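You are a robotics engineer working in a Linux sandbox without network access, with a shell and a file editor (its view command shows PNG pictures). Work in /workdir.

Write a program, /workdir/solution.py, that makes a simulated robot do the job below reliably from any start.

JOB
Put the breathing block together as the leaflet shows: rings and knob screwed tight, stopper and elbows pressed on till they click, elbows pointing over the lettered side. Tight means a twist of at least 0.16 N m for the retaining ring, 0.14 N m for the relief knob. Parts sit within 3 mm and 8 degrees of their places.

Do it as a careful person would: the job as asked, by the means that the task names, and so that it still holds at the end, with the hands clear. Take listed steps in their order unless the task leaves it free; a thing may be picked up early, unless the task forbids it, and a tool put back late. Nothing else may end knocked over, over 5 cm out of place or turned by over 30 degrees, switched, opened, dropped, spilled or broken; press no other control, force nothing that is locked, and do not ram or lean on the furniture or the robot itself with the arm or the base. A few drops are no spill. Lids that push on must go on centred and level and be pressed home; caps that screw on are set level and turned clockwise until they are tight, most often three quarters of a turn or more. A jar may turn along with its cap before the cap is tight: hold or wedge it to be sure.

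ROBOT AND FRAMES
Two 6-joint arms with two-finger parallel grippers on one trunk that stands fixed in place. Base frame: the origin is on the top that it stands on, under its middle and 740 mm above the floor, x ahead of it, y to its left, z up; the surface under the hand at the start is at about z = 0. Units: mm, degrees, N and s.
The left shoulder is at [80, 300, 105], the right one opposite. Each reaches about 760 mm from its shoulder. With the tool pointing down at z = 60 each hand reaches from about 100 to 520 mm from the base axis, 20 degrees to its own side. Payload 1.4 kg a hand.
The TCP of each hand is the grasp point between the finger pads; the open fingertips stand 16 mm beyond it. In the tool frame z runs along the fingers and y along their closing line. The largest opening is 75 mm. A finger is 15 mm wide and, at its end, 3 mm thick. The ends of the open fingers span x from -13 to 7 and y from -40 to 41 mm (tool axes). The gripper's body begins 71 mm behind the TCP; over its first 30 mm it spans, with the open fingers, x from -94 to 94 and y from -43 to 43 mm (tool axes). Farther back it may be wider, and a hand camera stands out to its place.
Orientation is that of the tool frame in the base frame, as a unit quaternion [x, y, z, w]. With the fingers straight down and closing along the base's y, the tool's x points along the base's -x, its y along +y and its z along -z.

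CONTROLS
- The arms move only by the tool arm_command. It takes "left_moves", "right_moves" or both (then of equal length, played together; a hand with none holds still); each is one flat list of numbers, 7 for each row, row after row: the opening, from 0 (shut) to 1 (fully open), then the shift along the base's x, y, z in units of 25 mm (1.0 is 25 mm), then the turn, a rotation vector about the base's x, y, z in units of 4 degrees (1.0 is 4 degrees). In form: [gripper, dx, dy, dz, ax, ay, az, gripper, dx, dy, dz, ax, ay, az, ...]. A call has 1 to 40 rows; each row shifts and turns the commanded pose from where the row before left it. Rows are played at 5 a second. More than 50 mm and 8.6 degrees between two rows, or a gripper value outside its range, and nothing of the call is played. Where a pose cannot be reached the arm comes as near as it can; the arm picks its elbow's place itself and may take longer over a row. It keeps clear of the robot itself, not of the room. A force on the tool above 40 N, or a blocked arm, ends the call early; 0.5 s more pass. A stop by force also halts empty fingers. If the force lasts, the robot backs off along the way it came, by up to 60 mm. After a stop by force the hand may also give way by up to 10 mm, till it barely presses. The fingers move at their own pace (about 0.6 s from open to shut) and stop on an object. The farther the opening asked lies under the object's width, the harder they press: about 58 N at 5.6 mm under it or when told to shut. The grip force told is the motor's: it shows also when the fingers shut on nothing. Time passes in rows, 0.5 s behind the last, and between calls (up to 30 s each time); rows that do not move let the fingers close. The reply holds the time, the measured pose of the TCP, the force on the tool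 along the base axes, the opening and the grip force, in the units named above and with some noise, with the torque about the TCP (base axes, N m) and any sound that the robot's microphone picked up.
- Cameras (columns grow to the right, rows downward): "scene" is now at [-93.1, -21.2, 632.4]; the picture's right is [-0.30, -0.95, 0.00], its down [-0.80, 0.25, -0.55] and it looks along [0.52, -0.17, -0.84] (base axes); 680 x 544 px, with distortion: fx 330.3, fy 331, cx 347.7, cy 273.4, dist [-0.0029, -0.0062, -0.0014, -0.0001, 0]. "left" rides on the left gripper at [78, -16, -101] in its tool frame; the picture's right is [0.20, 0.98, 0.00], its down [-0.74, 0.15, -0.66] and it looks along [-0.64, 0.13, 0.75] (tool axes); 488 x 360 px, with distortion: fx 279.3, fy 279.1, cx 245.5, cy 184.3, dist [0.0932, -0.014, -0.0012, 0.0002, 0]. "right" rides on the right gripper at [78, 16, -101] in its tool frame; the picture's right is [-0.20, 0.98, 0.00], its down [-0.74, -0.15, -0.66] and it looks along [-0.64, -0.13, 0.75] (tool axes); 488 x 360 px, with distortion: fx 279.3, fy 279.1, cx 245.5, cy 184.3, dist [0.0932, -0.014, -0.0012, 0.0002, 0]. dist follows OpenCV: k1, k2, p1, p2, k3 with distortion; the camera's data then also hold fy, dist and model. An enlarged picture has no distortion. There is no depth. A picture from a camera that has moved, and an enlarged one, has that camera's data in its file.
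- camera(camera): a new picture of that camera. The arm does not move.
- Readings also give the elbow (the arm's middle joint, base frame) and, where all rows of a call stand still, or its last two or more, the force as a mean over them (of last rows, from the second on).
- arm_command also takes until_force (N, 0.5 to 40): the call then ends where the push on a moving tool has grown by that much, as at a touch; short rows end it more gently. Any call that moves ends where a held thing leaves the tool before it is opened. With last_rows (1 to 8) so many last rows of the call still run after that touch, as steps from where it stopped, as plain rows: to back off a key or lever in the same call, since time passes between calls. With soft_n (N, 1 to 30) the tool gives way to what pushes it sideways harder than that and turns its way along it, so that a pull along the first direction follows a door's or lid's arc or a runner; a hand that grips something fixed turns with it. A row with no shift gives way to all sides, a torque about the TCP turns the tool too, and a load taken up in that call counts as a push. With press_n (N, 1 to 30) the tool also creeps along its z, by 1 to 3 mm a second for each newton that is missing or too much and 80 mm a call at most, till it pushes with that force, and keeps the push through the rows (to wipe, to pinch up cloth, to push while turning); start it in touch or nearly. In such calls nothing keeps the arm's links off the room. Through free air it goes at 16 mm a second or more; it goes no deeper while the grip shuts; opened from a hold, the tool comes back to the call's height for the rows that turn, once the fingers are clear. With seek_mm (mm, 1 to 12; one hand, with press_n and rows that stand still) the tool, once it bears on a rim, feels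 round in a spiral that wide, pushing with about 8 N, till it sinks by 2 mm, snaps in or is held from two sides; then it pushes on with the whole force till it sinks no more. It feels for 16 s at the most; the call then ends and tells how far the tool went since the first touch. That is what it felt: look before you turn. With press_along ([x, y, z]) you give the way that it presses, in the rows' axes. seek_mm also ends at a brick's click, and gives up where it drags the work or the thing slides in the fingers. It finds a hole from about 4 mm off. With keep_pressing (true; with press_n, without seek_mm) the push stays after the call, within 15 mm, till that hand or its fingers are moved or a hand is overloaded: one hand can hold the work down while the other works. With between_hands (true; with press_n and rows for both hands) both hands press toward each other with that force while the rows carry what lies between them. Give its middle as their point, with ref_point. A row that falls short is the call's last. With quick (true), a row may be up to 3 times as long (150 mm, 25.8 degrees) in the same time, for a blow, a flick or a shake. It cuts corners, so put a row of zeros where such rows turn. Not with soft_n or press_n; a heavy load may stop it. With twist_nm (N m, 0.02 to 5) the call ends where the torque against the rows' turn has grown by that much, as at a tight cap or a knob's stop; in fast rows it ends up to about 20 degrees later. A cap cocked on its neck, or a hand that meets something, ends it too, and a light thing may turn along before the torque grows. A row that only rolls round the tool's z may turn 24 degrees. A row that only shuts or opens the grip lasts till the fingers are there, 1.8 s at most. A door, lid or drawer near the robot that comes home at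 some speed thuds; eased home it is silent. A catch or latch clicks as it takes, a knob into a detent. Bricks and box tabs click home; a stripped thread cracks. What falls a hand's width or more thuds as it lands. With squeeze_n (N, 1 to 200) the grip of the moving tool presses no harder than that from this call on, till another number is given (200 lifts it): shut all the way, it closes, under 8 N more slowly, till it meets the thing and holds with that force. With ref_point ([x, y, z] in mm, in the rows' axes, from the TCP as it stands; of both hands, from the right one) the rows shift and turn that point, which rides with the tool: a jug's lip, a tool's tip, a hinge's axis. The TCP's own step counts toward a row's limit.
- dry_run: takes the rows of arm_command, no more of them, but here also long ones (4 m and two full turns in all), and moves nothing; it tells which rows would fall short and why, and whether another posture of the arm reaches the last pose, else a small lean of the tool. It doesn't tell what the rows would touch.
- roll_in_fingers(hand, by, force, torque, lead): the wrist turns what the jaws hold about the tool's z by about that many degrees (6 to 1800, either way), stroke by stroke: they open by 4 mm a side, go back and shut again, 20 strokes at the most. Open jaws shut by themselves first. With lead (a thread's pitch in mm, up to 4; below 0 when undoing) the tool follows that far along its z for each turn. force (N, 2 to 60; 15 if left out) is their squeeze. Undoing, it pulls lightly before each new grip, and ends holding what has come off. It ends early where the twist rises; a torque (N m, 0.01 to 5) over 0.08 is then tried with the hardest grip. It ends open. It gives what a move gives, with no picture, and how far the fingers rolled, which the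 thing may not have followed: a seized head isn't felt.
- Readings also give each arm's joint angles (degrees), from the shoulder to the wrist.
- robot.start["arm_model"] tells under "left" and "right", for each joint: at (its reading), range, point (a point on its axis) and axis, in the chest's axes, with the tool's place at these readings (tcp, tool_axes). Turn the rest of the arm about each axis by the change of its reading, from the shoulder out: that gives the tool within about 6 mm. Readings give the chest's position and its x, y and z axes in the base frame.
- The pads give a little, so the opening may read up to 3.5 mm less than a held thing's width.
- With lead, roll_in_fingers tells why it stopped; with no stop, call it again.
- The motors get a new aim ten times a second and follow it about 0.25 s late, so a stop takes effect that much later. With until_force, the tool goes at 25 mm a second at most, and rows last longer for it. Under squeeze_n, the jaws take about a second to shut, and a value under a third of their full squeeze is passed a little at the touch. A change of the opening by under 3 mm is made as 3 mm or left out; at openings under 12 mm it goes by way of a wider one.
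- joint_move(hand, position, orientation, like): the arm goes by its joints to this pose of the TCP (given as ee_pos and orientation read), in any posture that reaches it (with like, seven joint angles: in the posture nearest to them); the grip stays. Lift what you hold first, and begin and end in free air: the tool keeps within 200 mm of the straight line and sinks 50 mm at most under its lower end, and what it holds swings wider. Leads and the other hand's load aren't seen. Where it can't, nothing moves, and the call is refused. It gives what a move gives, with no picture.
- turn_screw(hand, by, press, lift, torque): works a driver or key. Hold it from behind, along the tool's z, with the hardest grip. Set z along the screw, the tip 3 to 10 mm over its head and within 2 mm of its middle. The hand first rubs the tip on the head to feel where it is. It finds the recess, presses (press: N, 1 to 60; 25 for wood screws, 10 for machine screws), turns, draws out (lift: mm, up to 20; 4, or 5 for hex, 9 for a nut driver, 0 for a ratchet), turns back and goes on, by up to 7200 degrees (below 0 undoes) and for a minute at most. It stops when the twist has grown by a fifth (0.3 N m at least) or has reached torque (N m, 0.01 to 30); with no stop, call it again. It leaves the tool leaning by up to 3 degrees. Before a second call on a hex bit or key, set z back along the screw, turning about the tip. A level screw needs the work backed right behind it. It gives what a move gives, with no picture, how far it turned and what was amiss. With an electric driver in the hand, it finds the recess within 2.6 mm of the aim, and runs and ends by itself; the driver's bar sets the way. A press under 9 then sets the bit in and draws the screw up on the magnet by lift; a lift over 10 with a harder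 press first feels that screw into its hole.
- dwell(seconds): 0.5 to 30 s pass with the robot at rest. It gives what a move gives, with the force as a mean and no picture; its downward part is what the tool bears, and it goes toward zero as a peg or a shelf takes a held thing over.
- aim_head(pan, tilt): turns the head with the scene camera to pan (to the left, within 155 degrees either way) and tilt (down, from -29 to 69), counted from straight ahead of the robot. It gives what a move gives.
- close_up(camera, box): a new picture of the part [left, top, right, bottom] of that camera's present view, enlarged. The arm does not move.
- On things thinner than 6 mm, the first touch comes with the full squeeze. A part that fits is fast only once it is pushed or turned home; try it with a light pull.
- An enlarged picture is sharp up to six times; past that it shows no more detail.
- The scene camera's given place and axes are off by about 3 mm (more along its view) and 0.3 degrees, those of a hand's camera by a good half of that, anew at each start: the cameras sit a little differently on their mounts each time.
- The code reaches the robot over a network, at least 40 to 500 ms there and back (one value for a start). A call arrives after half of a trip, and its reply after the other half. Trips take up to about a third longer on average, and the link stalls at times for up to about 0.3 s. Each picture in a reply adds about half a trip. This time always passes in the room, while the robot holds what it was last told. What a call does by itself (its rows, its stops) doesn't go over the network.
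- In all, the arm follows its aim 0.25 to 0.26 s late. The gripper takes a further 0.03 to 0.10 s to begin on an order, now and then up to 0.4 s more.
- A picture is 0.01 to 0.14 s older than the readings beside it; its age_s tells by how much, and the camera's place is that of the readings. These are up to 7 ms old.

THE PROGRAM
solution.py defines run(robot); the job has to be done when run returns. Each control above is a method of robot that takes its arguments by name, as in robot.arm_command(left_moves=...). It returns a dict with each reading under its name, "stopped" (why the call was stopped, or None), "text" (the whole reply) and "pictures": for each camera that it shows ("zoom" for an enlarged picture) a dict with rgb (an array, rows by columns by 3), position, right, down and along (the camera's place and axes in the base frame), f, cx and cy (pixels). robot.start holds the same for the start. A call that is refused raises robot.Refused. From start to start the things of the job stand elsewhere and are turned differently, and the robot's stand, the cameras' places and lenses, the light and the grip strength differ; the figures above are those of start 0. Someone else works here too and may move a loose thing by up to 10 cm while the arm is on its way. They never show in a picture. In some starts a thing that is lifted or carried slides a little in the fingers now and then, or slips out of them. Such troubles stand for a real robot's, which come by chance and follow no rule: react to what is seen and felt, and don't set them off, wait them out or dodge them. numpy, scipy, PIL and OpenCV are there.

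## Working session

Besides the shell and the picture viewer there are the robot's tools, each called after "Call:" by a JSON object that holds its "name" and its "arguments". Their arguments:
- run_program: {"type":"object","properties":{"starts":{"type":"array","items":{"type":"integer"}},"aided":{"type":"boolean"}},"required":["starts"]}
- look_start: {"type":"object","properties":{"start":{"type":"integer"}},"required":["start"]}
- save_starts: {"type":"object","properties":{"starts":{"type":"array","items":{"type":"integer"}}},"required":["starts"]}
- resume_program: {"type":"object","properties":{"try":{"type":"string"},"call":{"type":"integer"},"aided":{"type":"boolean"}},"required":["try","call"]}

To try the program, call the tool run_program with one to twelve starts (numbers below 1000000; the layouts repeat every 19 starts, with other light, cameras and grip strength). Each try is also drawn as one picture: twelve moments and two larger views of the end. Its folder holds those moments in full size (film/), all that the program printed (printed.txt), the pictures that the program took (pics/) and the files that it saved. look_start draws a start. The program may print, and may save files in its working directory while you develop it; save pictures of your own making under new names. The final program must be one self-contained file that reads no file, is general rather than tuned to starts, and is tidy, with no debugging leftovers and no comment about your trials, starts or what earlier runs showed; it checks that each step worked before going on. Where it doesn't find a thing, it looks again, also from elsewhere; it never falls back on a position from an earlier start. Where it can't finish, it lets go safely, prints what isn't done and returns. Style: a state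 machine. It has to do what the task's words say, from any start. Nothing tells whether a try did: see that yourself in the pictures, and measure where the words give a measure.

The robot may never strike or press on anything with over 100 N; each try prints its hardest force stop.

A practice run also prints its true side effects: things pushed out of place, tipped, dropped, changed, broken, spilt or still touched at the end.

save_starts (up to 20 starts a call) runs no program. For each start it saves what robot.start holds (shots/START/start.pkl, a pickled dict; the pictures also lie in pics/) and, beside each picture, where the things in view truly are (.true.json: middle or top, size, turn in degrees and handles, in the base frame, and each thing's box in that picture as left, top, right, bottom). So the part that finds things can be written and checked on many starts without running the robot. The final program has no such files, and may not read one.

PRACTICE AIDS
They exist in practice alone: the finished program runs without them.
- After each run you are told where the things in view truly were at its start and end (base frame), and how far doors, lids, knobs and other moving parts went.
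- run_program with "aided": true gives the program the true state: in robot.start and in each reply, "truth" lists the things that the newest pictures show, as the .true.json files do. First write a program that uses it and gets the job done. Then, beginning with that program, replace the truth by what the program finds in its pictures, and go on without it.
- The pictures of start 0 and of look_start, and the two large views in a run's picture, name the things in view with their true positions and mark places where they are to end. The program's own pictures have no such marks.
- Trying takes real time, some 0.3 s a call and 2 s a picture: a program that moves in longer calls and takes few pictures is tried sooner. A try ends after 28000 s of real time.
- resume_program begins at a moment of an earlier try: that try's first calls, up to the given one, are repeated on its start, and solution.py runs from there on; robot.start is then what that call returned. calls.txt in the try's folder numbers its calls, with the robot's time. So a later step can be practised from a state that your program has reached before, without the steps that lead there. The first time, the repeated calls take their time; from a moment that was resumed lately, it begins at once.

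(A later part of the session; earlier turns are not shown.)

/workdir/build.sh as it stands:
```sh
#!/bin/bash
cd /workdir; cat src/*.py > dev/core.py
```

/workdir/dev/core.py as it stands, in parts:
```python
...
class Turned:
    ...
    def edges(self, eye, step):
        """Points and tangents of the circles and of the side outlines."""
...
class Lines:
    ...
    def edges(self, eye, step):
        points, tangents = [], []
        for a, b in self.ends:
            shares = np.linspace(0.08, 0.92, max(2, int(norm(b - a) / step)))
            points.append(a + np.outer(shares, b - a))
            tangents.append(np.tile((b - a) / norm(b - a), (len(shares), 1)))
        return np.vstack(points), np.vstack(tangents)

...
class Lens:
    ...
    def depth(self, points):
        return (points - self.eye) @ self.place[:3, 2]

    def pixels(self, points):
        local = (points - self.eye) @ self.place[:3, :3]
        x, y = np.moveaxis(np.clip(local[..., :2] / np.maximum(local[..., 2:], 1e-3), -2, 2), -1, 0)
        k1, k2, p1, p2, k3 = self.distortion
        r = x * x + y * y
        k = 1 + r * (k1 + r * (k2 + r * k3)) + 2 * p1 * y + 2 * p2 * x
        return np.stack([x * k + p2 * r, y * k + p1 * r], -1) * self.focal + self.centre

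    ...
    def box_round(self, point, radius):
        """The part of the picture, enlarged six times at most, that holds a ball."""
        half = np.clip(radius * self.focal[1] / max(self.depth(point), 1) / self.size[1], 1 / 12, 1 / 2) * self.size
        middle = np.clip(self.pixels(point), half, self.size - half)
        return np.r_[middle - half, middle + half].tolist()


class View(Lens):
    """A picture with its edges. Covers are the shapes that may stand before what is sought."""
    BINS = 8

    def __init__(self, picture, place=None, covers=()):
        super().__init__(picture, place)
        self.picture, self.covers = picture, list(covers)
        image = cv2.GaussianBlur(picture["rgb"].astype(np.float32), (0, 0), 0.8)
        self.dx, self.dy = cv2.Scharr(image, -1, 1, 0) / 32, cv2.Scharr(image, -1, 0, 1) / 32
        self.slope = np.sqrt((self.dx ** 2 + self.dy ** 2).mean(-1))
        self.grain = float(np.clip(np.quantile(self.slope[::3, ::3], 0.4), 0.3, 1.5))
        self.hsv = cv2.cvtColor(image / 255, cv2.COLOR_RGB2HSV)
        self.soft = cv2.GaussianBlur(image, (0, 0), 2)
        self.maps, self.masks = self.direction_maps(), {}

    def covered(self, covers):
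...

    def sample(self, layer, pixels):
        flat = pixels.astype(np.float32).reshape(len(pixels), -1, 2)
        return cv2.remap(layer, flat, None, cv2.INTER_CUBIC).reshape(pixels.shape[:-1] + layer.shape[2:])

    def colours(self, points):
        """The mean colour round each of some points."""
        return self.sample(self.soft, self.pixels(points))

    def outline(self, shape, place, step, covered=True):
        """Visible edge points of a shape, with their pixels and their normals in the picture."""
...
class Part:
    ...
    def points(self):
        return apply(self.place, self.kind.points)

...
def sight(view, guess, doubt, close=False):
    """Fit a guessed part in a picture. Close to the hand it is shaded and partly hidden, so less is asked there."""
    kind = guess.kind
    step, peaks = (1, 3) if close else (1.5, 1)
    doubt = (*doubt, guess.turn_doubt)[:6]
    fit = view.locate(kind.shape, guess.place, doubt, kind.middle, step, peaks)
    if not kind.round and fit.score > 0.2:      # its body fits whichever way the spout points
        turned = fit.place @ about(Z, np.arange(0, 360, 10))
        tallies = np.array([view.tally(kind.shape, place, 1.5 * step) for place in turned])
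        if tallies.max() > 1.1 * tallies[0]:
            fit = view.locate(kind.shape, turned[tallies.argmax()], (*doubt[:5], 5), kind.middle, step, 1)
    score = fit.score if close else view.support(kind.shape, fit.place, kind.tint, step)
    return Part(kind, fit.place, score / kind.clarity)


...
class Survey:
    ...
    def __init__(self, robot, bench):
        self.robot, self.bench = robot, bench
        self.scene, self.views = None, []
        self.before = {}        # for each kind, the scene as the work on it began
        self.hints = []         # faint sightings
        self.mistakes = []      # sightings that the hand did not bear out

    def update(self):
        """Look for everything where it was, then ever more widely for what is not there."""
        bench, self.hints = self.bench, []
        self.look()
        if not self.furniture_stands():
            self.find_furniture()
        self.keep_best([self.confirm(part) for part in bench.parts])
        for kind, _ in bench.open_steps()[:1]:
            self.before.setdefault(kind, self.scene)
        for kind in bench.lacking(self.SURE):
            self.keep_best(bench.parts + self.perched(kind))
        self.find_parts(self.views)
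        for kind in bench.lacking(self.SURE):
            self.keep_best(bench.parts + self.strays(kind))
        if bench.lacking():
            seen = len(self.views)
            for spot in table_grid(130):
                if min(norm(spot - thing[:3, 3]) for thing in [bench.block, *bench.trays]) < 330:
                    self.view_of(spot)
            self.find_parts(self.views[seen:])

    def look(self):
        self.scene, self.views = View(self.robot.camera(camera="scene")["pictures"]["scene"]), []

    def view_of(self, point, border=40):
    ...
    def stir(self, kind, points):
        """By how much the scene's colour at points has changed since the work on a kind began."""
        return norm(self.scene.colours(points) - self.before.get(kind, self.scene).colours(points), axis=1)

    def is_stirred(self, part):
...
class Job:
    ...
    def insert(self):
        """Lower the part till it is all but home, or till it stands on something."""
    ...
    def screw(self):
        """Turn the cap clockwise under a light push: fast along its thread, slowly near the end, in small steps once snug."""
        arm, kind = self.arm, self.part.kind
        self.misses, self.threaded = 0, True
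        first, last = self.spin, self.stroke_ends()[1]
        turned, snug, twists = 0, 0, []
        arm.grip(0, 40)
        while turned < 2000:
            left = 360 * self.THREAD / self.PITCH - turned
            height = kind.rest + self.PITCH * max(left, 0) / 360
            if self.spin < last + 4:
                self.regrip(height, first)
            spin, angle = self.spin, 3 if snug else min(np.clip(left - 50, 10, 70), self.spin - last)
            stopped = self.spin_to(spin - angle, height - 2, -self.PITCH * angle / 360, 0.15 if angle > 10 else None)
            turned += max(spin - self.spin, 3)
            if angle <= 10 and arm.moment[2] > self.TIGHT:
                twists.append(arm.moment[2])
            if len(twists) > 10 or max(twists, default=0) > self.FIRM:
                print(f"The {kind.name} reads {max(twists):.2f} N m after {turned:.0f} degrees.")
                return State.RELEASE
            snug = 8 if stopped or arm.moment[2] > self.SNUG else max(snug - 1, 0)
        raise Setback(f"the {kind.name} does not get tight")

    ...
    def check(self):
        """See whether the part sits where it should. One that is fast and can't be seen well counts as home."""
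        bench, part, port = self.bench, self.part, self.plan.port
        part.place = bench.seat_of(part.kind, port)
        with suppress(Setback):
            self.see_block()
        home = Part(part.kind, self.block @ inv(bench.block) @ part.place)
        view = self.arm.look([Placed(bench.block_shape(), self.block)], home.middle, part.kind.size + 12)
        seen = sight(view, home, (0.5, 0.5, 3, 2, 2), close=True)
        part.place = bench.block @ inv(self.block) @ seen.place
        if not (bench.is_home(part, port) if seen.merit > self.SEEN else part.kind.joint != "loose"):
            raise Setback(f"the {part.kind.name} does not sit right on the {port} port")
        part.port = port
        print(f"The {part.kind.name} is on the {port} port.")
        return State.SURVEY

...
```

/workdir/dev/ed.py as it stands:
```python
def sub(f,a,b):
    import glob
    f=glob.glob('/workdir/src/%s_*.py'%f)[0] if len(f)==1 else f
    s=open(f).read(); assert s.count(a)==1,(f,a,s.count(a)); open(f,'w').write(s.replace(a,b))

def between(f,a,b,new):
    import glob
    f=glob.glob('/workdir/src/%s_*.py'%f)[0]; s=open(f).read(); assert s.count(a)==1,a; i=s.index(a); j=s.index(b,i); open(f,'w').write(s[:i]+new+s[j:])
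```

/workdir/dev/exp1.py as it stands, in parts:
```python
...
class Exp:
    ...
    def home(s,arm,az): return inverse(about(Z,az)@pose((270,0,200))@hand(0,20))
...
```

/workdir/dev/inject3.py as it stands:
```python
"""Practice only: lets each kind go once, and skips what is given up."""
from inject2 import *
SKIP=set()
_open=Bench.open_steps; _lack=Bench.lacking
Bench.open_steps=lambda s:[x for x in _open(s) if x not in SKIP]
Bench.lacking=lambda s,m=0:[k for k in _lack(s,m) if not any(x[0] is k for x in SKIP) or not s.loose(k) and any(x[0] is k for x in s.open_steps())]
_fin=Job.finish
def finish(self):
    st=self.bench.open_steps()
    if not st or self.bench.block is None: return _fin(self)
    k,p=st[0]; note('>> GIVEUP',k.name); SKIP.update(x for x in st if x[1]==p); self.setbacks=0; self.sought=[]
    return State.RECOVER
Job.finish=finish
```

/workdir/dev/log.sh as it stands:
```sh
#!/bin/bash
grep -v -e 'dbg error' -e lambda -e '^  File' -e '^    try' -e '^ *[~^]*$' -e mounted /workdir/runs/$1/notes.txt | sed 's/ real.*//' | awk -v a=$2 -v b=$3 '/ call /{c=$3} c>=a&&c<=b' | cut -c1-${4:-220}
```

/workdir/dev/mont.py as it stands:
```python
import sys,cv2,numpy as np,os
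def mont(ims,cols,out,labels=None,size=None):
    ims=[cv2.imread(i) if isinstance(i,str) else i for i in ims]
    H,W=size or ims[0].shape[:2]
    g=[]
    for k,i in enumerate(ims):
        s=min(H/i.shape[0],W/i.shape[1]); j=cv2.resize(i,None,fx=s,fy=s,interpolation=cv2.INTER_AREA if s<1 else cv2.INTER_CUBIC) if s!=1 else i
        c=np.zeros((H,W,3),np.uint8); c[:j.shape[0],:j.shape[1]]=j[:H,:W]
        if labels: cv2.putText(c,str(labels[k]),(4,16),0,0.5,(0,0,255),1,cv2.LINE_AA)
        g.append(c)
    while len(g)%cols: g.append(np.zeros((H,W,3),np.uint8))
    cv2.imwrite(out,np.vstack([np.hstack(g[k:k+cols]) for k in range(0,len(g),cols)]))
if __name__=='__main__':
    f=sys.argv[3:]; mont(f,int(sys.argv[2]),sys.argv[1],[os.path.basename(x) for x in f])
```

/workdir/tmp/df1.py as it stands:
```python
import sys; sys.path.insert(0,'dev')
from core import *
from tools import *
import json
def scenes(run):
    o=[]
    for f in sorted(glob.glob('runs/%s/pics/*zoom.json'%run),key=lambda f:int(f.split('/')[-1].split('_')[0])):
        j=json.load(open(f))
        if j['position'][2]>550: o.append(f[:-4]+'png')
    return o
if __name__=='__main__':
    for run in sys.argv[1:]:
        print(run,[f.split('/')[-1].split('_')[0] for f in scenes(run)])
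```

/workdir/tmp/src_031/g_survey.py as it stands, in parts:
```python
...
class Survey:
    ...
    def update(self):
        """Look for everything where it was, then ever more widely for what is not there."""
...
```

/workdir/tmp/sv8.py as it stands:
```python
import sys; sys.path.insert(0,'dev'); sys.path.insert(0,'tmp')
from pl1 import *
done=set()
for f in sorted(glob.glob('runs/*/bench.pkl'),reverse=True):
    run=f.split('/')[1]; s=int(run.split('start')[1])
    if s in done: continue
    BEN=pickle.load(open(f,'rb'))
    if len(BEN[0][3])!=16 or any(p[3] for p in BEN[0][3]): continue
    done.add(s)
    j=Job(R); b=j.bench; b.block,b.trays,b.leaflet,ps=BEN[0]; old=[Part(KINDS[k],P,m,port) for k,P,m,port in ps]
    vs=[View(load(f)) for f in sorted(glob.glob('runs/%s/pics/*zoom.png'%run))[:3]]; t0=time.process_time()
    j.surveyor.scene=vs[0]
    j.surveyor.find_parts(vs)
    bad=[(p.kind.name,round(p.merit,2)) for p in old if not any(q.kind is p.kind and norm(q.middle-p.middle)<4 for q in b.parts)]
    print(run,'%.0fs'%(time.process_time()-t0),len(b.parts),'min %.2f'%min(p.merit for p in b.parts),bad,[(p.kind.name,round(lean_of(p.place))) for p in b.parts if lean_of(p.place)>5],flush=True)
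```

```bash
cd /workdir && dev/log.sh 031_start111 608 665 200 | grep -v "  miss" | tail -52; dev/log.sh 031_start95 738 770 200 | tail -42
```

```text
CHECK call 608 t 1439.20
  block 0.42 [0.3 -0.3 0.3 0.1 -0.1 -0.1] foot  #172
>> The flow sensor is on the EXP port.
  check flow sensor 1.18 [-0.4 0.2 0.1 0.2 -0.2 -0.0] #173
SURVEY call 610 t 1439.20
  recon port stopper 0.18 0.27 [342.1 -536.0 13.0] 89.54 #174
  recon port stopper 0.54 0.54 [344.2 -545.1 11.7] 57.21 #175
  block [247.8 -220.9] -92.11 2 True views 3 weak [('port stopper', 0.62, 52, None)] lack []
CHOOSE call 616 t 1449.30
  PLAN hose elbow right cost 6.01 at [392.7 178.2 27.1] turn 105 tilt 35.00 INSP lean 0.00
APPROACH call 616 t 1449.30
  part 0.99 [4.2 -1.2 10.2 1.2 -0.9 -0.5] #176
  part 1.01 [0.2 -0.0 0.9 0.0 -0.0 -0.1] #177
GRASP call 624 t 1474.30
LIFT call 628 t 1481.00
  held 1.02 0.50 1.02 0.57 [4.2 -0.4 5.7 -0.0 -0.7 -0.2] w 32.70 #178
CARRY call 630 t 1482.80
  block 0.44 [1.6 -1.3 0.1 -0.2 -0.2 -0.3] foot [-2.4 -3.7 80.0] #179
  held 0.90 0.51 0.90 0.63 [0.1 -0.2 -0.1 -0.2 0.1 -0.2] w 32.70 #180
ALIGN call 633 t 1491.10
    [0.2 -0.4 75.5] F [0.4 1.4 0.7] M 0.00 spin 0 w 32.70  
  held 0.88 0.83 0.88 0.59 [-0.2 0.0 0.1 -0.0 0.0 0.0] w 32.70 #181
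  block 0.45 [-0.3 0.1 -0.2 -0.1 -0.0 0.2] foot [0.3 -0.3 75.7] #182
    [0.7 -0.7 70.6] F [-0.1 1.3 0.4] M 0.03 spin 0 w 32.70  
  held 0.92 0.58 0.92 1.12 [-0.0 0.0 0.1 0.6 -1.0 -149.1] w 32.70 #183
>> ALIGN: the hose elbow has turned in the fingers
RECOVER call 638 t 1496.20
SET_DOWN call 640 t 1499.50
  held 0.88 0.88 0.88 0.88 [0.4 0.1 -0.3 1.0 0.9 149.3] w 32.70 #184
>> The hose elbow is put down for a new grip.
SURVEY call 652 t 1522.90
  recon port stopper 0.15 0.28 [342.2 -536.0 12.9] 89.77 #185
  recon port stopper 0.54 0.54 [344.2 -545.1 11.7] 57.28 #186
  block [247.8 -220.9] -92.14 2 True views 3 weak [('port stopper', 0.65, 52, None)] lack []
CHOOSE call 658 t 1530.80
  PLAN hose elbow right cost 2.31 at [222.0 -482.8 27.4] turn 105 tilt 7.50 INSP lean 0.00
APPROACH call 658 t 1530.80
  part 0.93 [-1.1 2.1 -0.4 -0.1 0.3 0.8] #187
  part 0.98 [-0.3 -0.9 -0.4 -0.1 0.0 -0.1] #188
GRASP call 664 t 1549.00
ALIGN call 740 t 1869.40
    [-0.6 -0.1 56.8] F [1.0 0.5 0.6] M 0.03 spin 280 w 25.00  
  held 1.11 0.47 1.11 0.48 [-0.0 0.0 0.0 0.1 0.0 0.0] w 25.00 #212
  block 0.54 [0.1 -0.8 0.5 -0.1 -0.2 0.0] foot [-0.5 -0.9 56.3] #213
    [0.3 -1.4 54.1] F [1.4 1.3 1.3] M -0.02 spin 280 w 25.00  
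  held 1.09 0.46 1.09 0.46 [0.1 0.0 -0.1 0.1 -0.1 -0.0] w 25.00 #214
  block 0.54 [-0.5 0.5 -0.2 0.1 0.2 0.0] foot [-0.2 -1.0 54.3] #215
INSERT call 746 t 1874.20
    [0.9 0.1 48.2] F [-0.2 -1.2 8.8] M 0.03 spin 280 w 25.00  
>> Lifting to try again: the port stopper stands 7 mm high.
    [0.3 -0.3 63.8] F [-0.6 0.5 -2.2] M 0.00 spin 280 w 25.00  
  held 1.18 0.48 1.18 0.52 [0.0 -0.0 0.0 -0.1 -0.0 -0.0] w 25.00 #216
ALIGN call 749 t 1878.80
    [0.2 -0.1 56.8] F [0.9 0.4 0.9] M 0.01 spin 280 w 25.00  
  held 1.14 0.47 1.14 0.48 [-0.1 0.0 0.0 0.1 0.0 0.0] w 25.00 #217
  block 0.53 [-0.2 0.1 -0.1 -0.0 0.0 0.1] foot [0.1 0.1 56.9] #218
    [-0.1 -0.0 53.3] F [0.1 -0.1 1.5] M -0.01 spin 280 w 25.00  
  held 1.08 0.46 1.07 0.45 [-0.0 -0.0 -0.0 -0.0 -0.0 -0.0] w 25.00 #219
  block 0.54 [-0.1 -0.0 -0.1 0.0 0.0 -0.0] foot [-0.2 -0.1 53.4] #220
INSERT call 755 t 1883.00
    [0.2 0.4 46.9] F [-1.6 -0.1 1.1] M -0.01 spin 280 w 25.00  
    [0.1 0.4 46.4] F [-0.2 1.1 0.6] M -0.02 spin 280 w 25.00  
PRESS call 757 t 1887.60
    [0.4 0.4 44.9] F [0.6 0.5 0.8] M 0.01 spin 280 w 24.50  
    [0.4 0.6 43.2] F [0.6 -0.1 5.3] M -0.02 spin 280 w 24.50  
    [0.2 0.4 42.3] F [-1.2 -1.4 13.5] M 0.00 spin 280 w 24.50  
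    [0.7 1.2 40.2] F [-1.0 -1.4 20.2] M 0.06 spin 280 w 24.50  snap
    [0.1 0.7 42.3] F [-1.4 -0.2 0.0] M 0.06 spin 280 w 24.50  
RELEASE call 762 t 1893.70
CHECK call 764 t 1896.90
  block 0.51 [0.3 0.8 -0.1 0.1 -0.1 0.1] foot  #221
>> The port stopper is on the oxygen port.
  check port stopper 1.08 [-0.2 -0.2 0.8 0.2 -0.0 0.0] #222
SURVEY call 766 t 1896.90
  block [304.7 -231.4] 179.90 2 True views 3 weak [] lack []
```

```bash
cd /workdir && python3 dev/mont.py tmp/m.png 3 runs/031_start111/ov/181.jpg runs/031_start111/ov/183.jpg runs/031_start111/ov/184.jpg
```

```text
(no output)
```

View /workdir/tmp/m.png

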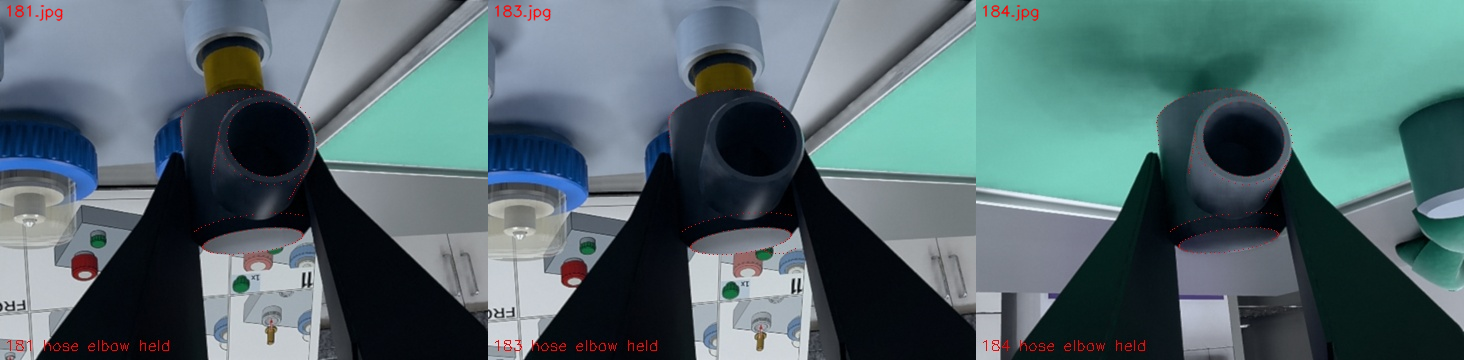

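```bash
cd /workdir && cat > tmp/e32.py <<'EOF'
import sys; sys.path.insert(0,'dev')
from ed import sub, between
sub('g','''    if not kind.round and fit.score > 0.2:      # its body fits whichever way the spout points''',
'''    if not kind.round and doubt[5] > 5 and fit.score > 0.2:     # its body fits whichever way the spout points''')
sub('i','seen = sight(view, home, (0.5, 0.5, 3, 2, 2), close=True)','seen = sight(view, home, (0.5, 0.5, 3, 2, 2, home.turn_doubt / 2), close=True)')
sub('i','np.clip(left - 50, 10, 70)','np.clip(left - 40, 6, 70)')
sub('c','''class View(Lens):
    """A picture with its edges. Covers are the shapes that may stand before what is sought."""
    BINS = 8

    def __init__(self, picture, place=None, covers=()):
        super().__init__(picture, place)
        self.picture, self.covers = picture, list(covers)
''','''class Snapshot(Lens):
    """A blurred picture, to compare colours."""

    def __init__(self, picture):
        super().__init__(picture)
        self.image = cv2.GaussianBlur(picture["rgb"].astype(np.float32), (0, 0), 2.2)

    def colours(self, points):
        return self.sample(self.image, self.pixels(points))


class View(Lens):
    """A picture with its edges. Covers are the shapes that may stand before what is sought."""
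    BINS = 8

    def __init__(self, picture, place=None, covers=()):
        super().__init__(picture, place)
        self.picture, self.covers = picture, list(covers)
''')
sub('c','''        self.soft = cv2.GaussianBlur(image, (0, 0), 2)
''','')
sub('c','''    def sample(self, layer, pixels):
        flat = pixels.astype(np.float32).reshape(len(pixels), -1, 2)
        return cv2.remap(layer, flat, None, cv2.INTER_CUBIC).reshape(pixels.shape[:-1] + layer.shape[2:])

    def colours(self, points):
        """The mean colour round each of some points."""
        return self.sample(self.soft, self.pixels(points))

''','')
sub('c','''        return np.r_[middle - half, middle + half].tolist()
''','''        return np.r_[middle - half, middle + half].tolist()

    def in_line(self, points, middle, radius):
        """Which points are seen where a ball is."""
        return norm(self.pixels(points) - self.pixels(middle), axis=-1) < radius * self.focal[0] / self.depth(middle)

    @staticmethod
    def sample(layer, pixels):
        flat = pixels.astype(np.float32).reshape(len(pixels), -1, 2)
        return cv2.remap(layer, flat, None, cv2.INTER_CUBIC).reshape(pixels.shape[:-1] + layer.shape[2:])
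''')
sub('g','''        self.scene, self.views = None, []
        self.before = {}        # for each kind, the scene as the work on it began''','''        self.scene, self.views = None, []
        self.now, self.before = None, {}    # snapshots: the latest, and for each kind one from when the work on it began''')
sub('g','''        self.hints = []         # faint sightings
        self.mistakes = []      # sightings''','''        self.hints = []                     # faint sightings
        self.mistakes = []                  # sightings''')
sub('g','self.before.setdefault(kind, self.scene)','self.before.setdefault(kind, self.now)')
sub('g','''        self.scene, self.views = View(self.robot.camera(camera="scene")["pictures"]["scene"]), []
''','''        picture = self.robot.camera(camera="scene")["pictures"]["scene"]
        self.scene, self.now, self.views = View(picture), Snapshot(picture), []
''')
sub('g','''        """By how much the scene's colour at points has changed since the work on a kind began."""
        return norm(self.scene.colours(points) - self.before.get(kind, self.scene).colours(points), axis=1)
''','''        """By how much the colour at points has changed since the work on a kind began, other than by mounting it."""
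        changes = norm(self.now.colours(points) - self.before.get(kind, self.now).colours(points), axis=1)
        for part in self.bench.parts:
            if part.kind is kind and part.merit == np.inf:
                changes[self.now.in_line(points, part.middle, kind.size + 3)] = 0
        return changes
''')
EOF
python3 tmp/e32.py && ./build.sh && cat tmp/rp.py && grep -n "\.soft\|\.before\|colours" dev/*.py tmp/rp.py tmp/sv8.py | grep -v core.py
```

```text
"""Replay the surveys of a logged run offline; the whole picture is a mosaic of the zoom pictures."""
import sys; sys.path.insert(0,'dev'); sys.path.insert(0,'tmp')
from pl1 import *
from df1 import scenes
def K(l): return np.array([[l.focal[0],0,l.centre[0]],[0,l.focal[1],l.centre[1]],[0,0,1]])@l.place[:3,:3].T
num=lambda f:int(f.split('/')[-1].split('_')[0])
def groups(run):
    G=[]; last=-9
    for f in scenes(run):
        if num(f)-last>3: G.append([])
        G[-1].append(f); last=num(f)
    return G
def mosaic(run,fs):
    base=load([f for f in sorted(glob.glob('runs/%s/pics/*scene.png'%run),key=num) if num(f)<num(fs[0])][-1]); im=base['rgb'].copy()
    for f in fs[::-1]:
        z=load(f); H=K(Lens(base))@inv(K(Lens(z))); sz=tuple(Lens(base).size)
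        w=cv2.warpPerspective(cv2.GaussianBlur(z['rgb'],(0,0),1.3),H,sz); m=cv2.warpPerspective(np.full(z['rgb'].shape[:2],255,np.uint8),H,sz)==255
        im[m]=w[m]
    base['rgb']=np.clip(im+np.random.normal(0,2.5,im.shape),0,255).astype(np.uint8); return base
class Off(Survey):
    def look(self): self.scene=View(mosaic(self.run,self.fs)); self.all=[View(load(f)) for f in self.fs]; self.views=self.all[:3]
    def view_of(self,p,border=40): return min(self.all,key=lambda v:abs(v.pixels(p)/v.size-.5).max())
    def furniture_stands(self): return True
def desc(p): return '%s %.2f %s L%d'%(p.kind.name.split()[1],p.merit,p.middle.round().astype(int).tolist(),lean_of(p.place))
if __name__=='__main__':
  ims=[]
  for a in sys.argv[1:]:
    run,i0,*ii=a.split(':'); G=groups(run); BEN=pickle.load(open('runs/%s/bench.pkl'%run,'rb'))
    for i in map(int,ii):
        j=Job(R); b=j.bench; b.block,b.trays,b.leaflet,ps=BEN[i-1]; b.block=BEN[i][0]; b.parts=[Part(KINDS[k],P,m,port) for k,P,m,port in [q for q in BEN[i][3] if q[3]]+[q for q in ps if not q[3]]]
        kind=b.open_steps()[0][0]; s=Off(None,b); s.run=run; s.before[kind]=View(mosaic(run,G[int(i0)])); s.fs=G[i]
        st=s.strays
        def strays(k):
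            t=time.process_time(); r=st(k)
            if k is kind: print('   strays %.0fs'%(time.process_time()-t),[desc(p)+' c%.2f'%s.credit(p) for p in r])
            return r
        s.strays=strays; t0=time.process_time(); s.update()
        print(run,i,num(G[i][0]),'%.0fs'%(time.process_time()-t0),[desc(p) for p in b.loose(kind)],'old',[desc(Part(KINDS[k],P,m)) for k,P,m,port in BEN[i][3] if KINDS[k] is kind and not port],flush=True)
        for p in b.loose(kind):
            if np.median(s.stir(kind,p.points))>4 or p.merit<.78:
                v=s.view_of(p.middle); x,y=(v.pixels(p.middle)*3).astype(int); im=draw(v.picture['rgb'],v.outline(kind.shape,p.place,2)[1],k=3)
                im=cv2.getRectSubPix(im,(300,300),(float(x),float(y))); cv2.putText(im,'%s:%d %.2f'%(run[-2:],i,p.merit),(3,15),0,.5,(0,0,255)); ims.append(im)
  ims+=[0*ims[0]]*(-len(ims)%5); cv2.imwrite('tmp/m.png',np.vstack([np.hstack(ims[k:k+5]) for k in range(0,len(ims),5)]))
tmp/rp.py:31:        kind=b.open_steps()[0][0]; s=Off(None,b); s.run=run; s.before[kind]=View(mosaic(run,G[int(i0)])); s.fs=G[i]
```

```bash
cd /workdir && sed -i 's/def look(self): self.scene=View(mosaic(self.run,self.fs));/def look(self): m=mosaic(self.run,self.fs); self.scene=View(m); self.now=Snapshot(m);/; s/s.before\[kind\]=View(/s.before[kind]=Snapshot(/' tmp/rp.py && python3 tmp/rp.py 031_start95:7:8:9 2>&1 | tail
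```

```text
   strays 4s ['dome 0.13 [398, -384, 33] L52 c0.13']
031_start95 8 250 24s ['dome 0.74 [338, -45, 27] L0'] old ['dome 0.45 [270, -244, 85] L98']
   strays 20s ['dome 0.14 [394, -386, 33] L55 c0.14', 'dome 0.14 [94, -577, 25] L69 c0.44', 'dome 0.08 [209, -666, 25] L76 c0.38', 'dome 0.14 [93, -660, 25] L73 c0.44', 'dome 0.08 [278, -731, 24] L141 c0.38']
031_start95 9 263 40s ['dome 0.75 [338, -45, 27] L0'] old ['dome 0.75 [338, -45, 27] L0']
```

```bash
cd /workdir && cat > solution.py <<'EOF'
import sys; sys.path.insert(0,'/workdir/dev')
from inject3 import *
LEFT.update({k:1 for k in KINDS})
EOF
rm -rf tmp/src_032 && cp -r src tmp/src_032; cat dev/inject2.py
```

```text
"""Practice only: lets chosen kinds go once each, to exercise the recovery states."""
from dbg import *
import dbg
RNG=[None]; LEFT={}; STOP=[None]
_bring=Job.bring
def bring(self,tool):
    r=RNG[0]; k=self.part.kind
    if LEFT.get(k) and ST[0]=='carry' and (r.random()<.5 or len(self.bench.loose(k))==1):
        LEFT[k]-=1; a,self.hover=self.arm,None
        path=sweep(self.planner.low_way(a,a.joints_for(tool),self.part,self.held),22)
        a.go(path[:r.integers(2,len(path)+1)]); note('>> INJECT',k.name,apply(a.tool@self.held,k.middle))
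        a.grip(a.width+14); a.move(along(Z,25)@a.goal); a.grip(0,20)
        raise Setback('dropped')
    _bring(self,tool)
Job.bring=bring
_choose=Job.choose
def choose(self):
    st=self.bench.open_steps()
    return State.FINISH if st and st[0][0] is STOP[0] else _choose(self)
Job.choose=choose
def run(robot):
    RNG[0]=np.random.default_rng(int(robot.start['pictures']['scene']['rgb'].sum()))
    dbg.run(robot)
```

Call:
{"name": "run_program", "arguments": {"starts": [96,97,105,108,110,113,99,100]}}

```text
start 96: the program ran to its end; ended at 3974 s after 1751 calls; force stops 0; side effects: none; picture: runs/032_start96/film.png
truly, at the start (base frame, mm): breathing block middle [294.0, -121.0, 31.0], turned 6.0 degrees; valve seat middle [228.0, 61.0, 29.0], turned -74.0 degrees; valve disc middle [287.0, 76.0, 14.0], turned 30.0 degrees; valve dome middle [328.0, 281.0, 27.0], turned 67.0 degrees; flow sensor middle [173.0, 243.0, 22.0], turned -39.0 degrees; valve seat middle [300.0, -343.0, 29.0], turned -90.0 degrees; valve disc middle [323.0, -452.0, 14.0], turned -169.0 degrees; valve dome middle [376.0, -343.0, 27.0], turned -90.0 degrees; flow sensor middle [441.0, -513.0, 22.0], turned 175.0 degrees; relief poppet middle [350.0, 59.0, 24.0], turned -85.0 degrees; relief spring middle [350.0, 101.0, 23.0], turned -75.0 degrees; retaining ring middle [312.0, 149.0, 16.0], turned -156.0 degrees; hose elbow middle [263.0, 226.0, 27.0], turned -70.0 degrees; retaining ring middle [378.0, -428.0, 16.0], turned -90.0 degrees; hose elbow middle [380.0, -505.0, 27.0], turned -90.0 degrees; relief knob middle [454.0, -350.0, 24.0], turned -90.0 degrees
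truly, at the end (base frame, mm): breathing block middle [294.0, -121.0, 31.0], turned 6.0 degrees; valve seat middle [291.0, -90.0, 61.0], turned -128.0 degrees; valve disc middle [210.0, -101.0, 72.0], turned 36.0 degrees; valve dome middle [291.0, -90.0, 69.0], turned -94.0 degrees; flow sensor middle [218.0, -172.0, 54.0], turned 87.0 degrees; valve seat middle [210.0, -100.0, 61.0], turned -63.0 degrees; valve disc middle [291.0, -90.0, 72.0], turned -21.0 degrees; valve dome middle [210.0, -100.0, 69.0], turned -44.0 degrees; flow sensor middle [299.0, -163.0, 54.0], turned -141.0 degrees; retaining ring middle [291.0, -91.0, 55.0], turned -149.0 degrees; hose elbow middle [219.0, -182.0, 59.0], turned 7.0 degrees; retaining ring middle [210.0, -100.0, 55.0], turned -64.0 degrees; hose elbow middle [300.0, -173.0, 59.0], turned 6.0 degrees; relief knob middle [373.0, -82.0, 66.0], turned -17.0 degrees; port stopper middle [380.0, -153.0, 52.0], turned -152.0 degrees

start 97: the program ran to its end; ended at 2962 s after 1471 calls; force stops 0; side effects: none; picture: runs/032_start97/film.png
truly, at the start (base frame, mm): breathing block middle [352.0, -95.0, 31.0], turned 139.0 degrees; valve seat middle [285.0, 139.0, 29.0], turned 172.0 degrees; valve disc middle [420.0, 327.0, 14.0], turned -82.0 degrees; valve dome middle [403.0, 105.0, 27.0], turned -50.0 degrees; flow sensor middle [294.0, 194.0, 22.0], turned -33.0 degrees; valve seat middle [291.0, -328.0, 29.0], turned -84.0 degrees; valve dome middle [357.0, -312.0, 27.0], turned 95.0 degrees; relief poppet middle [435.0, 268.0, 24.0], turned -108.0 degrees; relief spring middle [347.0, 95.0, 23.0], turned -65.0 degrees; retaining ring middle [358.0, 205.0, 16.0], turned 39.0 degrees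; hose elbow middle [313.0, 307.0, 27.0], turned -7.0 degrees; retaining ring middle [377.0, -405.0, 16.0], turned -84.0 degrees; hose elbow middle [458.0, -477.0, 27.0], turned 175.0 degrees; relief knob middle [445.0, -346.0, 24.0], turned 155.0 degrees; port stopper middle [455.0, -402.0, 19.0], turned -84.0 degrees; block valve tray middle [341.0, 209.0, 7.0], turned -86.0 degrees
truly, at the end (base frame, mm): breathing block middle [351.0, -95.0, 31.0], turned 139.0 degrees; valve seat middle [331.0, -118.0, 61.0], turned 171.0 degrees; valve disc middle [331.0, -118.0, 72.0], turned 118.0 degrees; valve dome middle [331.0, -118.0, 69.0], turned 79.0 degrees; valve seat middle [393.0, -172.0, 61.0], turned -4.0 degrees; valve disc middle [393.0, -172.0, 72.0], turned -115.0 degrees; valve dome middle [393.0, -173.0, 68.0], turned 134.0 degrees; retaining ring middle [331.0, -118.0, 55.0], turned 46.0 degrees; hose elbow middle [448.0, -110.0, 59.0], turned 137.0 degrees; retaining ring middle [393.0, -172.0, 55.0], turned 18.0 degrees; hose elbow middle [386.0, -56.0, 59.0], turned 138.0 degrees; relief knob middle [270.0, -64.0, 66.0], turned 21.0 degrees; port stopper middle [317.0, -10.0, 52.0], turned 35.0 degrees

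start 105: the program ran to its end; ended at 3404 s after 1575 calls; force stops 0; side effects: none; picture: runs/032_start105/film.png
truly, at the start (base frame, mm): breathing block middle [316.0, -133.0, 31.0], turned -91.0 degrees; valve seat middle [451.0, 177.0, 29.0], turned -64.0 degrees; valve disc middle [302.0, 203.0, 14.0], turned -112.0 degrees; valve dome middle [332.0, 77.0, 27.0], turned -31.0 degrees; flow sensor middle [322.0, 255.0, 22.0], turned -22.0 degrees; valve seat middle [377.0, -461.0, 29.0], turned 109.0 degrees; valve disc middle [222.0, -448.0, 14.0], turned 59.0 degrees; valve dome middle [379.0, -536.0, 27.0], turned 156.0 degrees; flow sensor middle [427.0, -456.0, 14.0], turned 86.0 degrees; relief poppet middle [414.0, 107.0, 24.0], turned 82.0 degrees; relief spring middle [404.0, 263.0, 23.0], turned -88.0 degrees; retaining ring middle [377.0, 179.0, 16.0], turned -112.0 degrees; hose elbow middle [483.0, 258.0, 27.0], turned 145.0 degrees; retaining ring middle [299.0, -445.0, 16.0], turned -97.0 degrees; hose elbow middle [275.0, -534.0, 27.0], turned 56.0 degrees; relief knob middle [384.0, -377.0, 24.0], turned -97.0 degrees
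truly, at the end (base frame, mm): breathing block middle [317.0, -134.0, 31.0], turned -92.0 degrees; valve seat middle [350.0, -53.0, 61.0], turned -91.0 degrees; valve disc middle [350.0, -53.0, 72.0], turned 134.0 degrees; valve dome middle [347.0, -134.0, 69.0], turned -64.0 degrees; flow sensor middle [278.0, -51.0, 54.0], turned -47.0 degrees; valve seat middle [347.0, -135.0, 61.0], turned 149.0 degrees; valve disc middle [347.0, -134.0, 72.0], turned 127.0 degrees; valve dome middle [350.0, -52.0, 69.0], turned -33.0 degrees; flow sensor middle [276.0, -133.0, 54.0], turned 172.0 degrees; retaining ring middle [350.0, -53.0, 55.0], turned 99.0 degrees; hose elbow middle [265.0, -132.0, 59.0], turned -93.0 degrees; retaining ring middle [347.0, -135.0, 55.0], turned 61.0 degrees; hose elbow middle [267.0, -50.0, 59.0], turned -91.0 degrees; relief knob middle [345.0, -217.0, 66.0], turned 23.0 degrees; port stopper middle [371.0, -301.0, 12.0], turned 136.0 degrees

start 108: the program ran to its end; ended at 3056 s after 1493 calls; force stops 0; side effects: block plug on the floor; picture: runs/032_start108/film.png
truly, at the start (base frame, mm): breathing block middle [302.0, 4.0, 31.0], turned 132.0 degrees; valve seat middle [325.0, 194.0, 29.0], turned -71.0 degrees; valve disc middle [524.0, 344.0, 14.0], turned -141.0 degrees; valve dome middle [406.0, 165.0, 27.0], turned -85.0 degrees; flow sensor middle [368.0, 373.0, 22.0], turned -108.0 degrees; valve seat middle [212.0, -314.0, 29.0], turned 172.0 degrees; valve disc middle [251.0, -200.0, 14.0], turned -169.0 degrees; valve dome middle [308.0, -206.0, 27.0], turned -103.0 degrees; flow sensor middle [433.0, -325.0, 8.0], turned -102.0 degrees; relief poppet middle [579.0, 250.0, 8.0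], turned -118.0 degrees; relief spring middle [474.0, 288.0, 23.0], turned -77.0 degrees; retaining ring middle [430.0, 355.0, 16.0], turned 78.0 degrees; hose elbow middle [346.0, 284.0, 27.0], turned 57.0 degrees; retaining ring middle [291.0, -300.0, 16.0], turned -16.0 degrees; hose elbow middle [319.0, -389.0, 27.0], turned -94.0 degrees; relief knob middle [395.0, -217.0, 24.0], turned -143.0 degrees
truly, at the end (base frame, mm): breathing block middle [302.0, 4.0, 31.0], turned 132.0 degrees; valve seat middle [280.0, -16.0, 61.0], turned -98.0 degrees; valve disc middle [279.0, -17.0, 72.0], turned 147.0 degrees; valve dome middle [279.0, -17.0, 69.0], turned -106.0 degrees; flow sensor middle [333.0, 33.0, 54.0], turned -163.0 degrees; valve seat middle [334.0, -77.0, 61.0], turned -15.0 degrees; valve disc middle [334.0, -78.0, 72.0], turned 153.0 degrees; valve dome middle [334.0, -77.0, 69.0], turned -97.0 degrees; flow sensor middle [388.0, -29.0, 54.0], turned -114.0 degrees; retaining ring middle [279.0, -16.0, 55.0], turned 165.0 degrees; hose elbow middle [396.0, -21.0, 59.0], turned 133.0 degrees; retaining ring middle [334.0, -77.0, 55.0], turned 117.0 degrees; hose elbow middle [341.0, 39.0, 59.0], turned 133.0 degrees; relief knob middle [224.0, 45.0, 66.0], turned -96.0 degrees; port stopper middle [244.0, -188.0, -727.0], turned -3.0 degrees

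start 110: the program ran to its end; ended at 2961 s after 1498 calls; force stops 0; side effects: none; picture: runs/032_start110/film.png
truly, at the start (base frame, mm): breathing block middle [287.0, -311.0, 31.0], turned 163.0 degrees; valve seat middle [236.0, -102.0, 29.0], turned -106.0 degrees; valve disc middle [321.0, -136.0, 14.0], turned -8.0 degrees; valve dome middle [407.0, -102.0, 27.0], turned -122.0 degrees; flow sensor middle [280.0, 20.0, 22.0], turned 44.0 degrees; valve seat middle [137.0, -515.0, 29.0], turned -109.0 degrees; valve disc middle [148.0, -672.0, 14.0], turned -34.0 degrees; valve dome middle [209.0, -540.0, 27.0], turned -109.0 degrees; flow sensor middle [282.0, -606.0, 22.0], turned 32.0 degrees; relief poppet middle [434.0, -1.0, 24.0], turned -118.0 degrees; relief spring middle [441.0, 43.0, 23.0], turned -162.0 degrees; retaining ring middle [334.0, -41.0, 16.0], turned -106.0 degrees; hose elbow middle [360.0, 51.0, 27.0], turned -78.0 degrees; retaining ring middle [138.0, -600.0, 16.0], turned 155.0 degrees; hose elbow middle [237.0, -711.0, 27.0], turned -51.0 degrees; relief knob middle [270.0, -548.0, 24.0], turned 172.0 degrees
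truly, at the end (base frame, mm): breathing block middle [287.0, -311.0, 31.0], turned 163.0 degrees; valve seat middle [278.0, -340.0, 61.0], turned 91.0 degrees; valve disc middle [278.0, -340.0, 72.0], turned -85.0 degrees; valve dome middle [356.0, -364.0, 69.0], turned -158.0 degrees; valve seat middle [357.0, -364.0, 61.0], turned -85.0 degrees; valve disc middle [357.0, -363.0, 72.0], turned 44.0 degrees; valve dome middle [278.0, -340.0, 69.0], turned 106.0 degrees; flow sensor middle [378.0, -295.0, 54.0], turned 72.0 degrees; relief poppet middle [200.0, -315.0, 56.0], turned -151.0 degrees; relief spring middle [201.0, -315.0, 59.0], turned -92.0 degrees; retaining ring middle [278.0, -340.0, 55.0], turned -73.0 degrees; hose elbow middle [381.0, -285.0, 59.0], turned 162.0 degrees; retaining ring middle [356.0, -364.0, 55.0], turned -66.0 degrees; hose elbow middle [303.0, -261.0, 59.0], turned 163.0 degrees; relief knob middle [347.0, -68.0, 30.0], turned 29.0 degrees; port stopper middle [222.0, -246.0, 52.0], turned -107.0 degrees

start 113: the program ran to its end; ended at 3318 s after 1624 calls; force stops 0; side effects: none; picture: runs/032_start113/film.png
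truly, at the start (base frame, mm): breathing block middle [335.0, -138.0, 31.0], turned -78.0 degrees; valve seat middle [224.0, 40.0, 29.0], turned -75.0 degrees; valve disc middle [203.0, 117.0, 14.0], turned -75.0 degrees; valve dome middle [364.0, 109.0, 27.0], turned 31.0 degrees; flow sensor middle [182.0, 196.0, 22.0], turned -75.0 degrees; valve seat middle [307.0, -361.0, 29.0], turned 46.0 degrees; valve dome middle [375.0, -327.0, 27.0], turned 136.0 degrees; flow sensor middle [379.0, -454.0, 22.0], turned -84.0 degrees; relief poppet middle [325.0, 195.0, 24.0], turned -154.0 degrees; relief spring middle [318.0, 246.0, 23.0], turned -22.0 degrees; retaining ring middle [277.0, 143.0, 16.0], turned -75.0 degrees; hose elbow middle [258.0, 217.0, 27.0], turned -75.0 degrees; retaining ring middle [473.0, -512.0, 16.0], turned -82.0 degrees; relief knob middle [449.0, -353.0, 24.0], turned -85.0 degrees; port stopper middle [437.0, -432.0, 19.0], turned -90.0 degrees; block fittings tray middle [377.0, -431.0, 7.0], turned -85.0 degrees
truly, at the end (base frame, mm): breathing block middle [335.0, -138.0, 31.0], turned -78.0 degrees; valve seat middle [347.0, -51.0, 61.0], turned -54.0 degrees; valve disc middle [348.0, -51.0, 72.0], turned -53.0 degrees; valve dome middle [347.0, -51.0, 69.0], turned 179.0 degrees; valve seat middle [364.0, -132.0, 61.0], turned 88.0 degrees; valve disc middle [364.0, -133.0, 72.0], turned 48.0 degrees; valve dome middle [364.0, -133.0, 69.0], turned 167.0 degrees; flow sensor middle [294.0, -146.0, 54.0], turned -51.0 degrees; retaining ring middle [364.0, -132.0, 55.0], turned -101.0 degrees; hose elbow middle [267.0, -68.0, 59.0], turned -78.0 degrees; retaining ring middle [352.0, -381.0, 16.0], turned -6.0 degrees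; hose elbow middle [283.0, -149.0, 59.0], turned -78.0 degrees; relief knob middle [381.0, -212.0, 66.0], turned 10.0 degrees; port stopper middle [310.0, -227.0, 52.0], turned -13.0 degrees

start 99: the program ran to its end; ended at 3376 s after 1604 calls; force stops 0; side effects: none; picture: runs/032_start99/film.png
truly, at the start (base frame, mm): breathing block middle [314.0, -6.0, 31.0], turned -6.0 degrees; valve seat middle [279.0, 212.0, 29.0], turned -92.0 degrees; valve disc middle [453.0, 282.0, 14.0], turned 74.0 degrees; valve dome middle [295.0, 398.0, 27.0], turned 120.0 degrees; flow sensor middle [330.0, 123.0, 8.0], turned -12.0 degrees; valve seat middle [269.0, -248.0, 29.0], turned -91.0 degrees; valve disc middle [286.0, -340.0, 14.0], turned -68.0 degrees; valve dome middle [350.0, -222.0, 27.0], turned -113.0 degrees; flow sensor middle [287.0, -385.0, 22.0], turned -92.0 degrees; relief poppet middle [406.0, 200.0, 24.0], turned -91.0 degrees; relief spring middle [443.0, 326.0, 23.0], turned -29.0 degrees; retaining ring middle [360.0, 271.0, 16.0], turned 103.0 degrees; hose elbow middle [435.0, 388.0, 27.0], turned 113.0 degrees; retaining ring middle [345.0, -335.0, 16.0], turned -91.0 degrees; hose elbow middle [332.0, -442.0, 27.0], turned -38.0 degrees; relief knob middle [436.0, -250.0, 24.0], turned -128.0 degrees
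truly, at the end (base frame, mm): breathing block middle [314.0, -6.0, 31.0], turned -6.0 degrees; valve seat middle [235.0, 32.0, 61.0], turned -88.0 degrees; valve disc middle [316.0, 23.0, 72.0], turned 28.0 degrees; valve dome middle [236.0, 32.0, 69.0], turned -50.0 degrees; flow sensor middle [228.0, -40.0, 54.0], turned 17.0 degrees; valve seat middle [317.0, 23.0, 61.0], turned -28.0 degrees; valve disc middle [235.0, 32.0, 72.0], turned 67.0 degrees; valve dome middle [317.0, 24.0, 69.0], turned -48.0 degrees; relief poppet middle [399.0, 15.0, 56.0], turned 51.0 degrees; relief spring middle [399.0, 14.0, 59.0], turned 96.0 degrees; retaining ring middle [235.0, 32.0, 55.0], turned -102.0 degrees; hose elbow middle [308.0, -59.0, 59.0], turned -6.0 degrees; retaining ring middle [317.0, 24.0, 55.0], turned 49.0 degrees; hose elbow middle [226.0, -50.0, 59.0], turned -7.0 degrees; relief knob middle [344.0, -295.0, 30.0], turned -9.0 degrees; port stopper middle [391.0, -57.0, 52.0], turned -66.0 degrees

start 100: the program ran to its end; ended at 3798 s after 1597 calls; force stops 0; side effects: none; picture: runs/032_start100/film.png
truly, at the start (base frame, mm): breathing block middle [305.0, 20.0, 31.0], turned -179.0 degrees; valve seat middle [354.0, 193.0, 29.0], turned -45.0 degrees; valve disc middle [325.0, 346.0, 14.0], turned -104.0 degrees; valve dome middle [462.0, 198.0, 27.0], turned -124.0 degrees; flow sensor middle [344.0, 467.0, 8.0], turned -11.0 degrees; valve seat middle [253.0, -287.0, 29.0], turned -101.0 degrees; valve disc middle [298.0, -354.0, 14.0], turned 108.0 degrees; valve dome middle [349.0, -214.0, 27.0], turned 178.0 degrees; flow sensor middle [256.0, -243.0, 22.0], turned 10.0 degrees; relief poppet middle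 [497.0, 374.0, 24.0], turned 7.0 degrees; relief spring middle [487.0, 334.0, 23.0], turned 72.0 degrees; retaining ring middle [387.0, 303.0, 16.0], turned -96.0 degrees; hose elbow middle [397.0, 380.0, 27.0], turned -96.0 degrees; retaining ring middle [322.0, -294.0, 16.0], turned -100.0 degrees; hose elbow middle [412.0, -398.0, 27.0], turned 102.0 degrees; relief knob middle [410.0, -232.0, 24.0], turned -100.0 degrees
truly, at the end (base frame, mm): breathing block middle [304.0, 20.0, 31.0], turned -179.0 degrees; valve seat middle [387.0, -8.0, 61.0], turned -89.0 degrees; valve disc middle [304.0, -9.0, 72.0], turned -170.0 degrees; valve dome middle [305.0, -10.0, 69.0], turned 165.0 degrees; valve seat middle [305.0, -9.0, 61.0], turned -100.0 degrees; valve disc middle [388.0, -8.0, 72.0], turned 82.0 degrees; valve dome middle [387.0, -9.0, 69.0], turned 179.0 degrees; flow sensor middle [304.0, 62.0, 54.0], turned 89.0 degrees; retaining ring middle [387.0, -8.0, 55.0], turned -59.0 degrees; hose elbow middle [385.0, 74.0, 59.0], turned -179.0 degrees; retaining ring middle [305.0, -10.0, 55.0], turned 25.0 degrees; hose elbow middle [303.0, 73.0, 59.0], turned -178.0 degrees; relief knob middle [223.0, -11.0, 66.0], turned 17.0 degrees; port stopper middle [2.0, -184.0, 13.0], turned -50.0 degrees
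```

```bash
cd /workdir; for s in 105 108 110 113 99 100; do echo "== $s"; grep -n "INJECT\|GIVEUP" runs/032_start$s/notes.txt | cut -c1-70 | grep -B1 GIVEUP; done; grep -h "^>> [A-Z_]*:" runs/032*/notes.txt | sed 's/the \(valve\|relief\|retaining\|flow\|hose\|port\) [a-z]*/X/; s/[0-9]\+/N/g' | cut -c1-90 | sort | uniq -c | sort -rn
```

```text
== 105
1264:>> INJECT hose elbow [303.3 -429.4 120.0]
1614:>> GIVEUP port stopper
== 108
1288:>> INJECT port stopper [283.6 82.5 111.6]
1405:>> GIVEUP port stopper
== 110
941:>> INJECT relief knob [282.4 -542.5 126.8]
1130:>> GIVEUP relief knob
== 113
592:>> INJECT retaining ring [379.4 -88.1 121.9]
886:>> GIVEUP retaining ring
== 99
989:>> INJECT relief knob [328.7 -231.8 191.7]
1202:>> GIVEUP relief knob
== 100
1360:>> INJECT port stopper [171.0 -0.4 190.4]
1538:>> GIVEUP port stopper
     79 >> CARRY: dropped
     24 >> APPROACH: X is not where it was
     17 >> GRASP: the fingers are N mm apart, which does not fit X
     13 >> GRASP: the fingers met something beside X
      8 >> PINCH: the arm fell short
      4 >> SURVEY: row N steps farther than a row can; nothing moved
      3 >> CHOOSE: no port stopper is to be seen
      2 >> LIFT: stopped in row N (right hand): the held thing left the tool; the commanded pose i
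      1 >> SET_DOWN: stopped in row N (right hand): the held thing left the tool; the commanded po
      1 >> LIFT: the fingers are N mm apart, which does not fit X
      1 >> LIFT: stopped in row N (left hand): the held thing left the tool; the commanded pose is
      1 >> LIFT: X does not sit in the fingers as it should
      1 >> CHOOSE: no hand can get at X
      1 >> CHECK: X does not sit right on the INSP valve port
      1 >> CARRY: stopped in row N (right hand): the held thing left the tool; the commanded pose 
      1 >> CARRY: X can't be mounted in this grip
```

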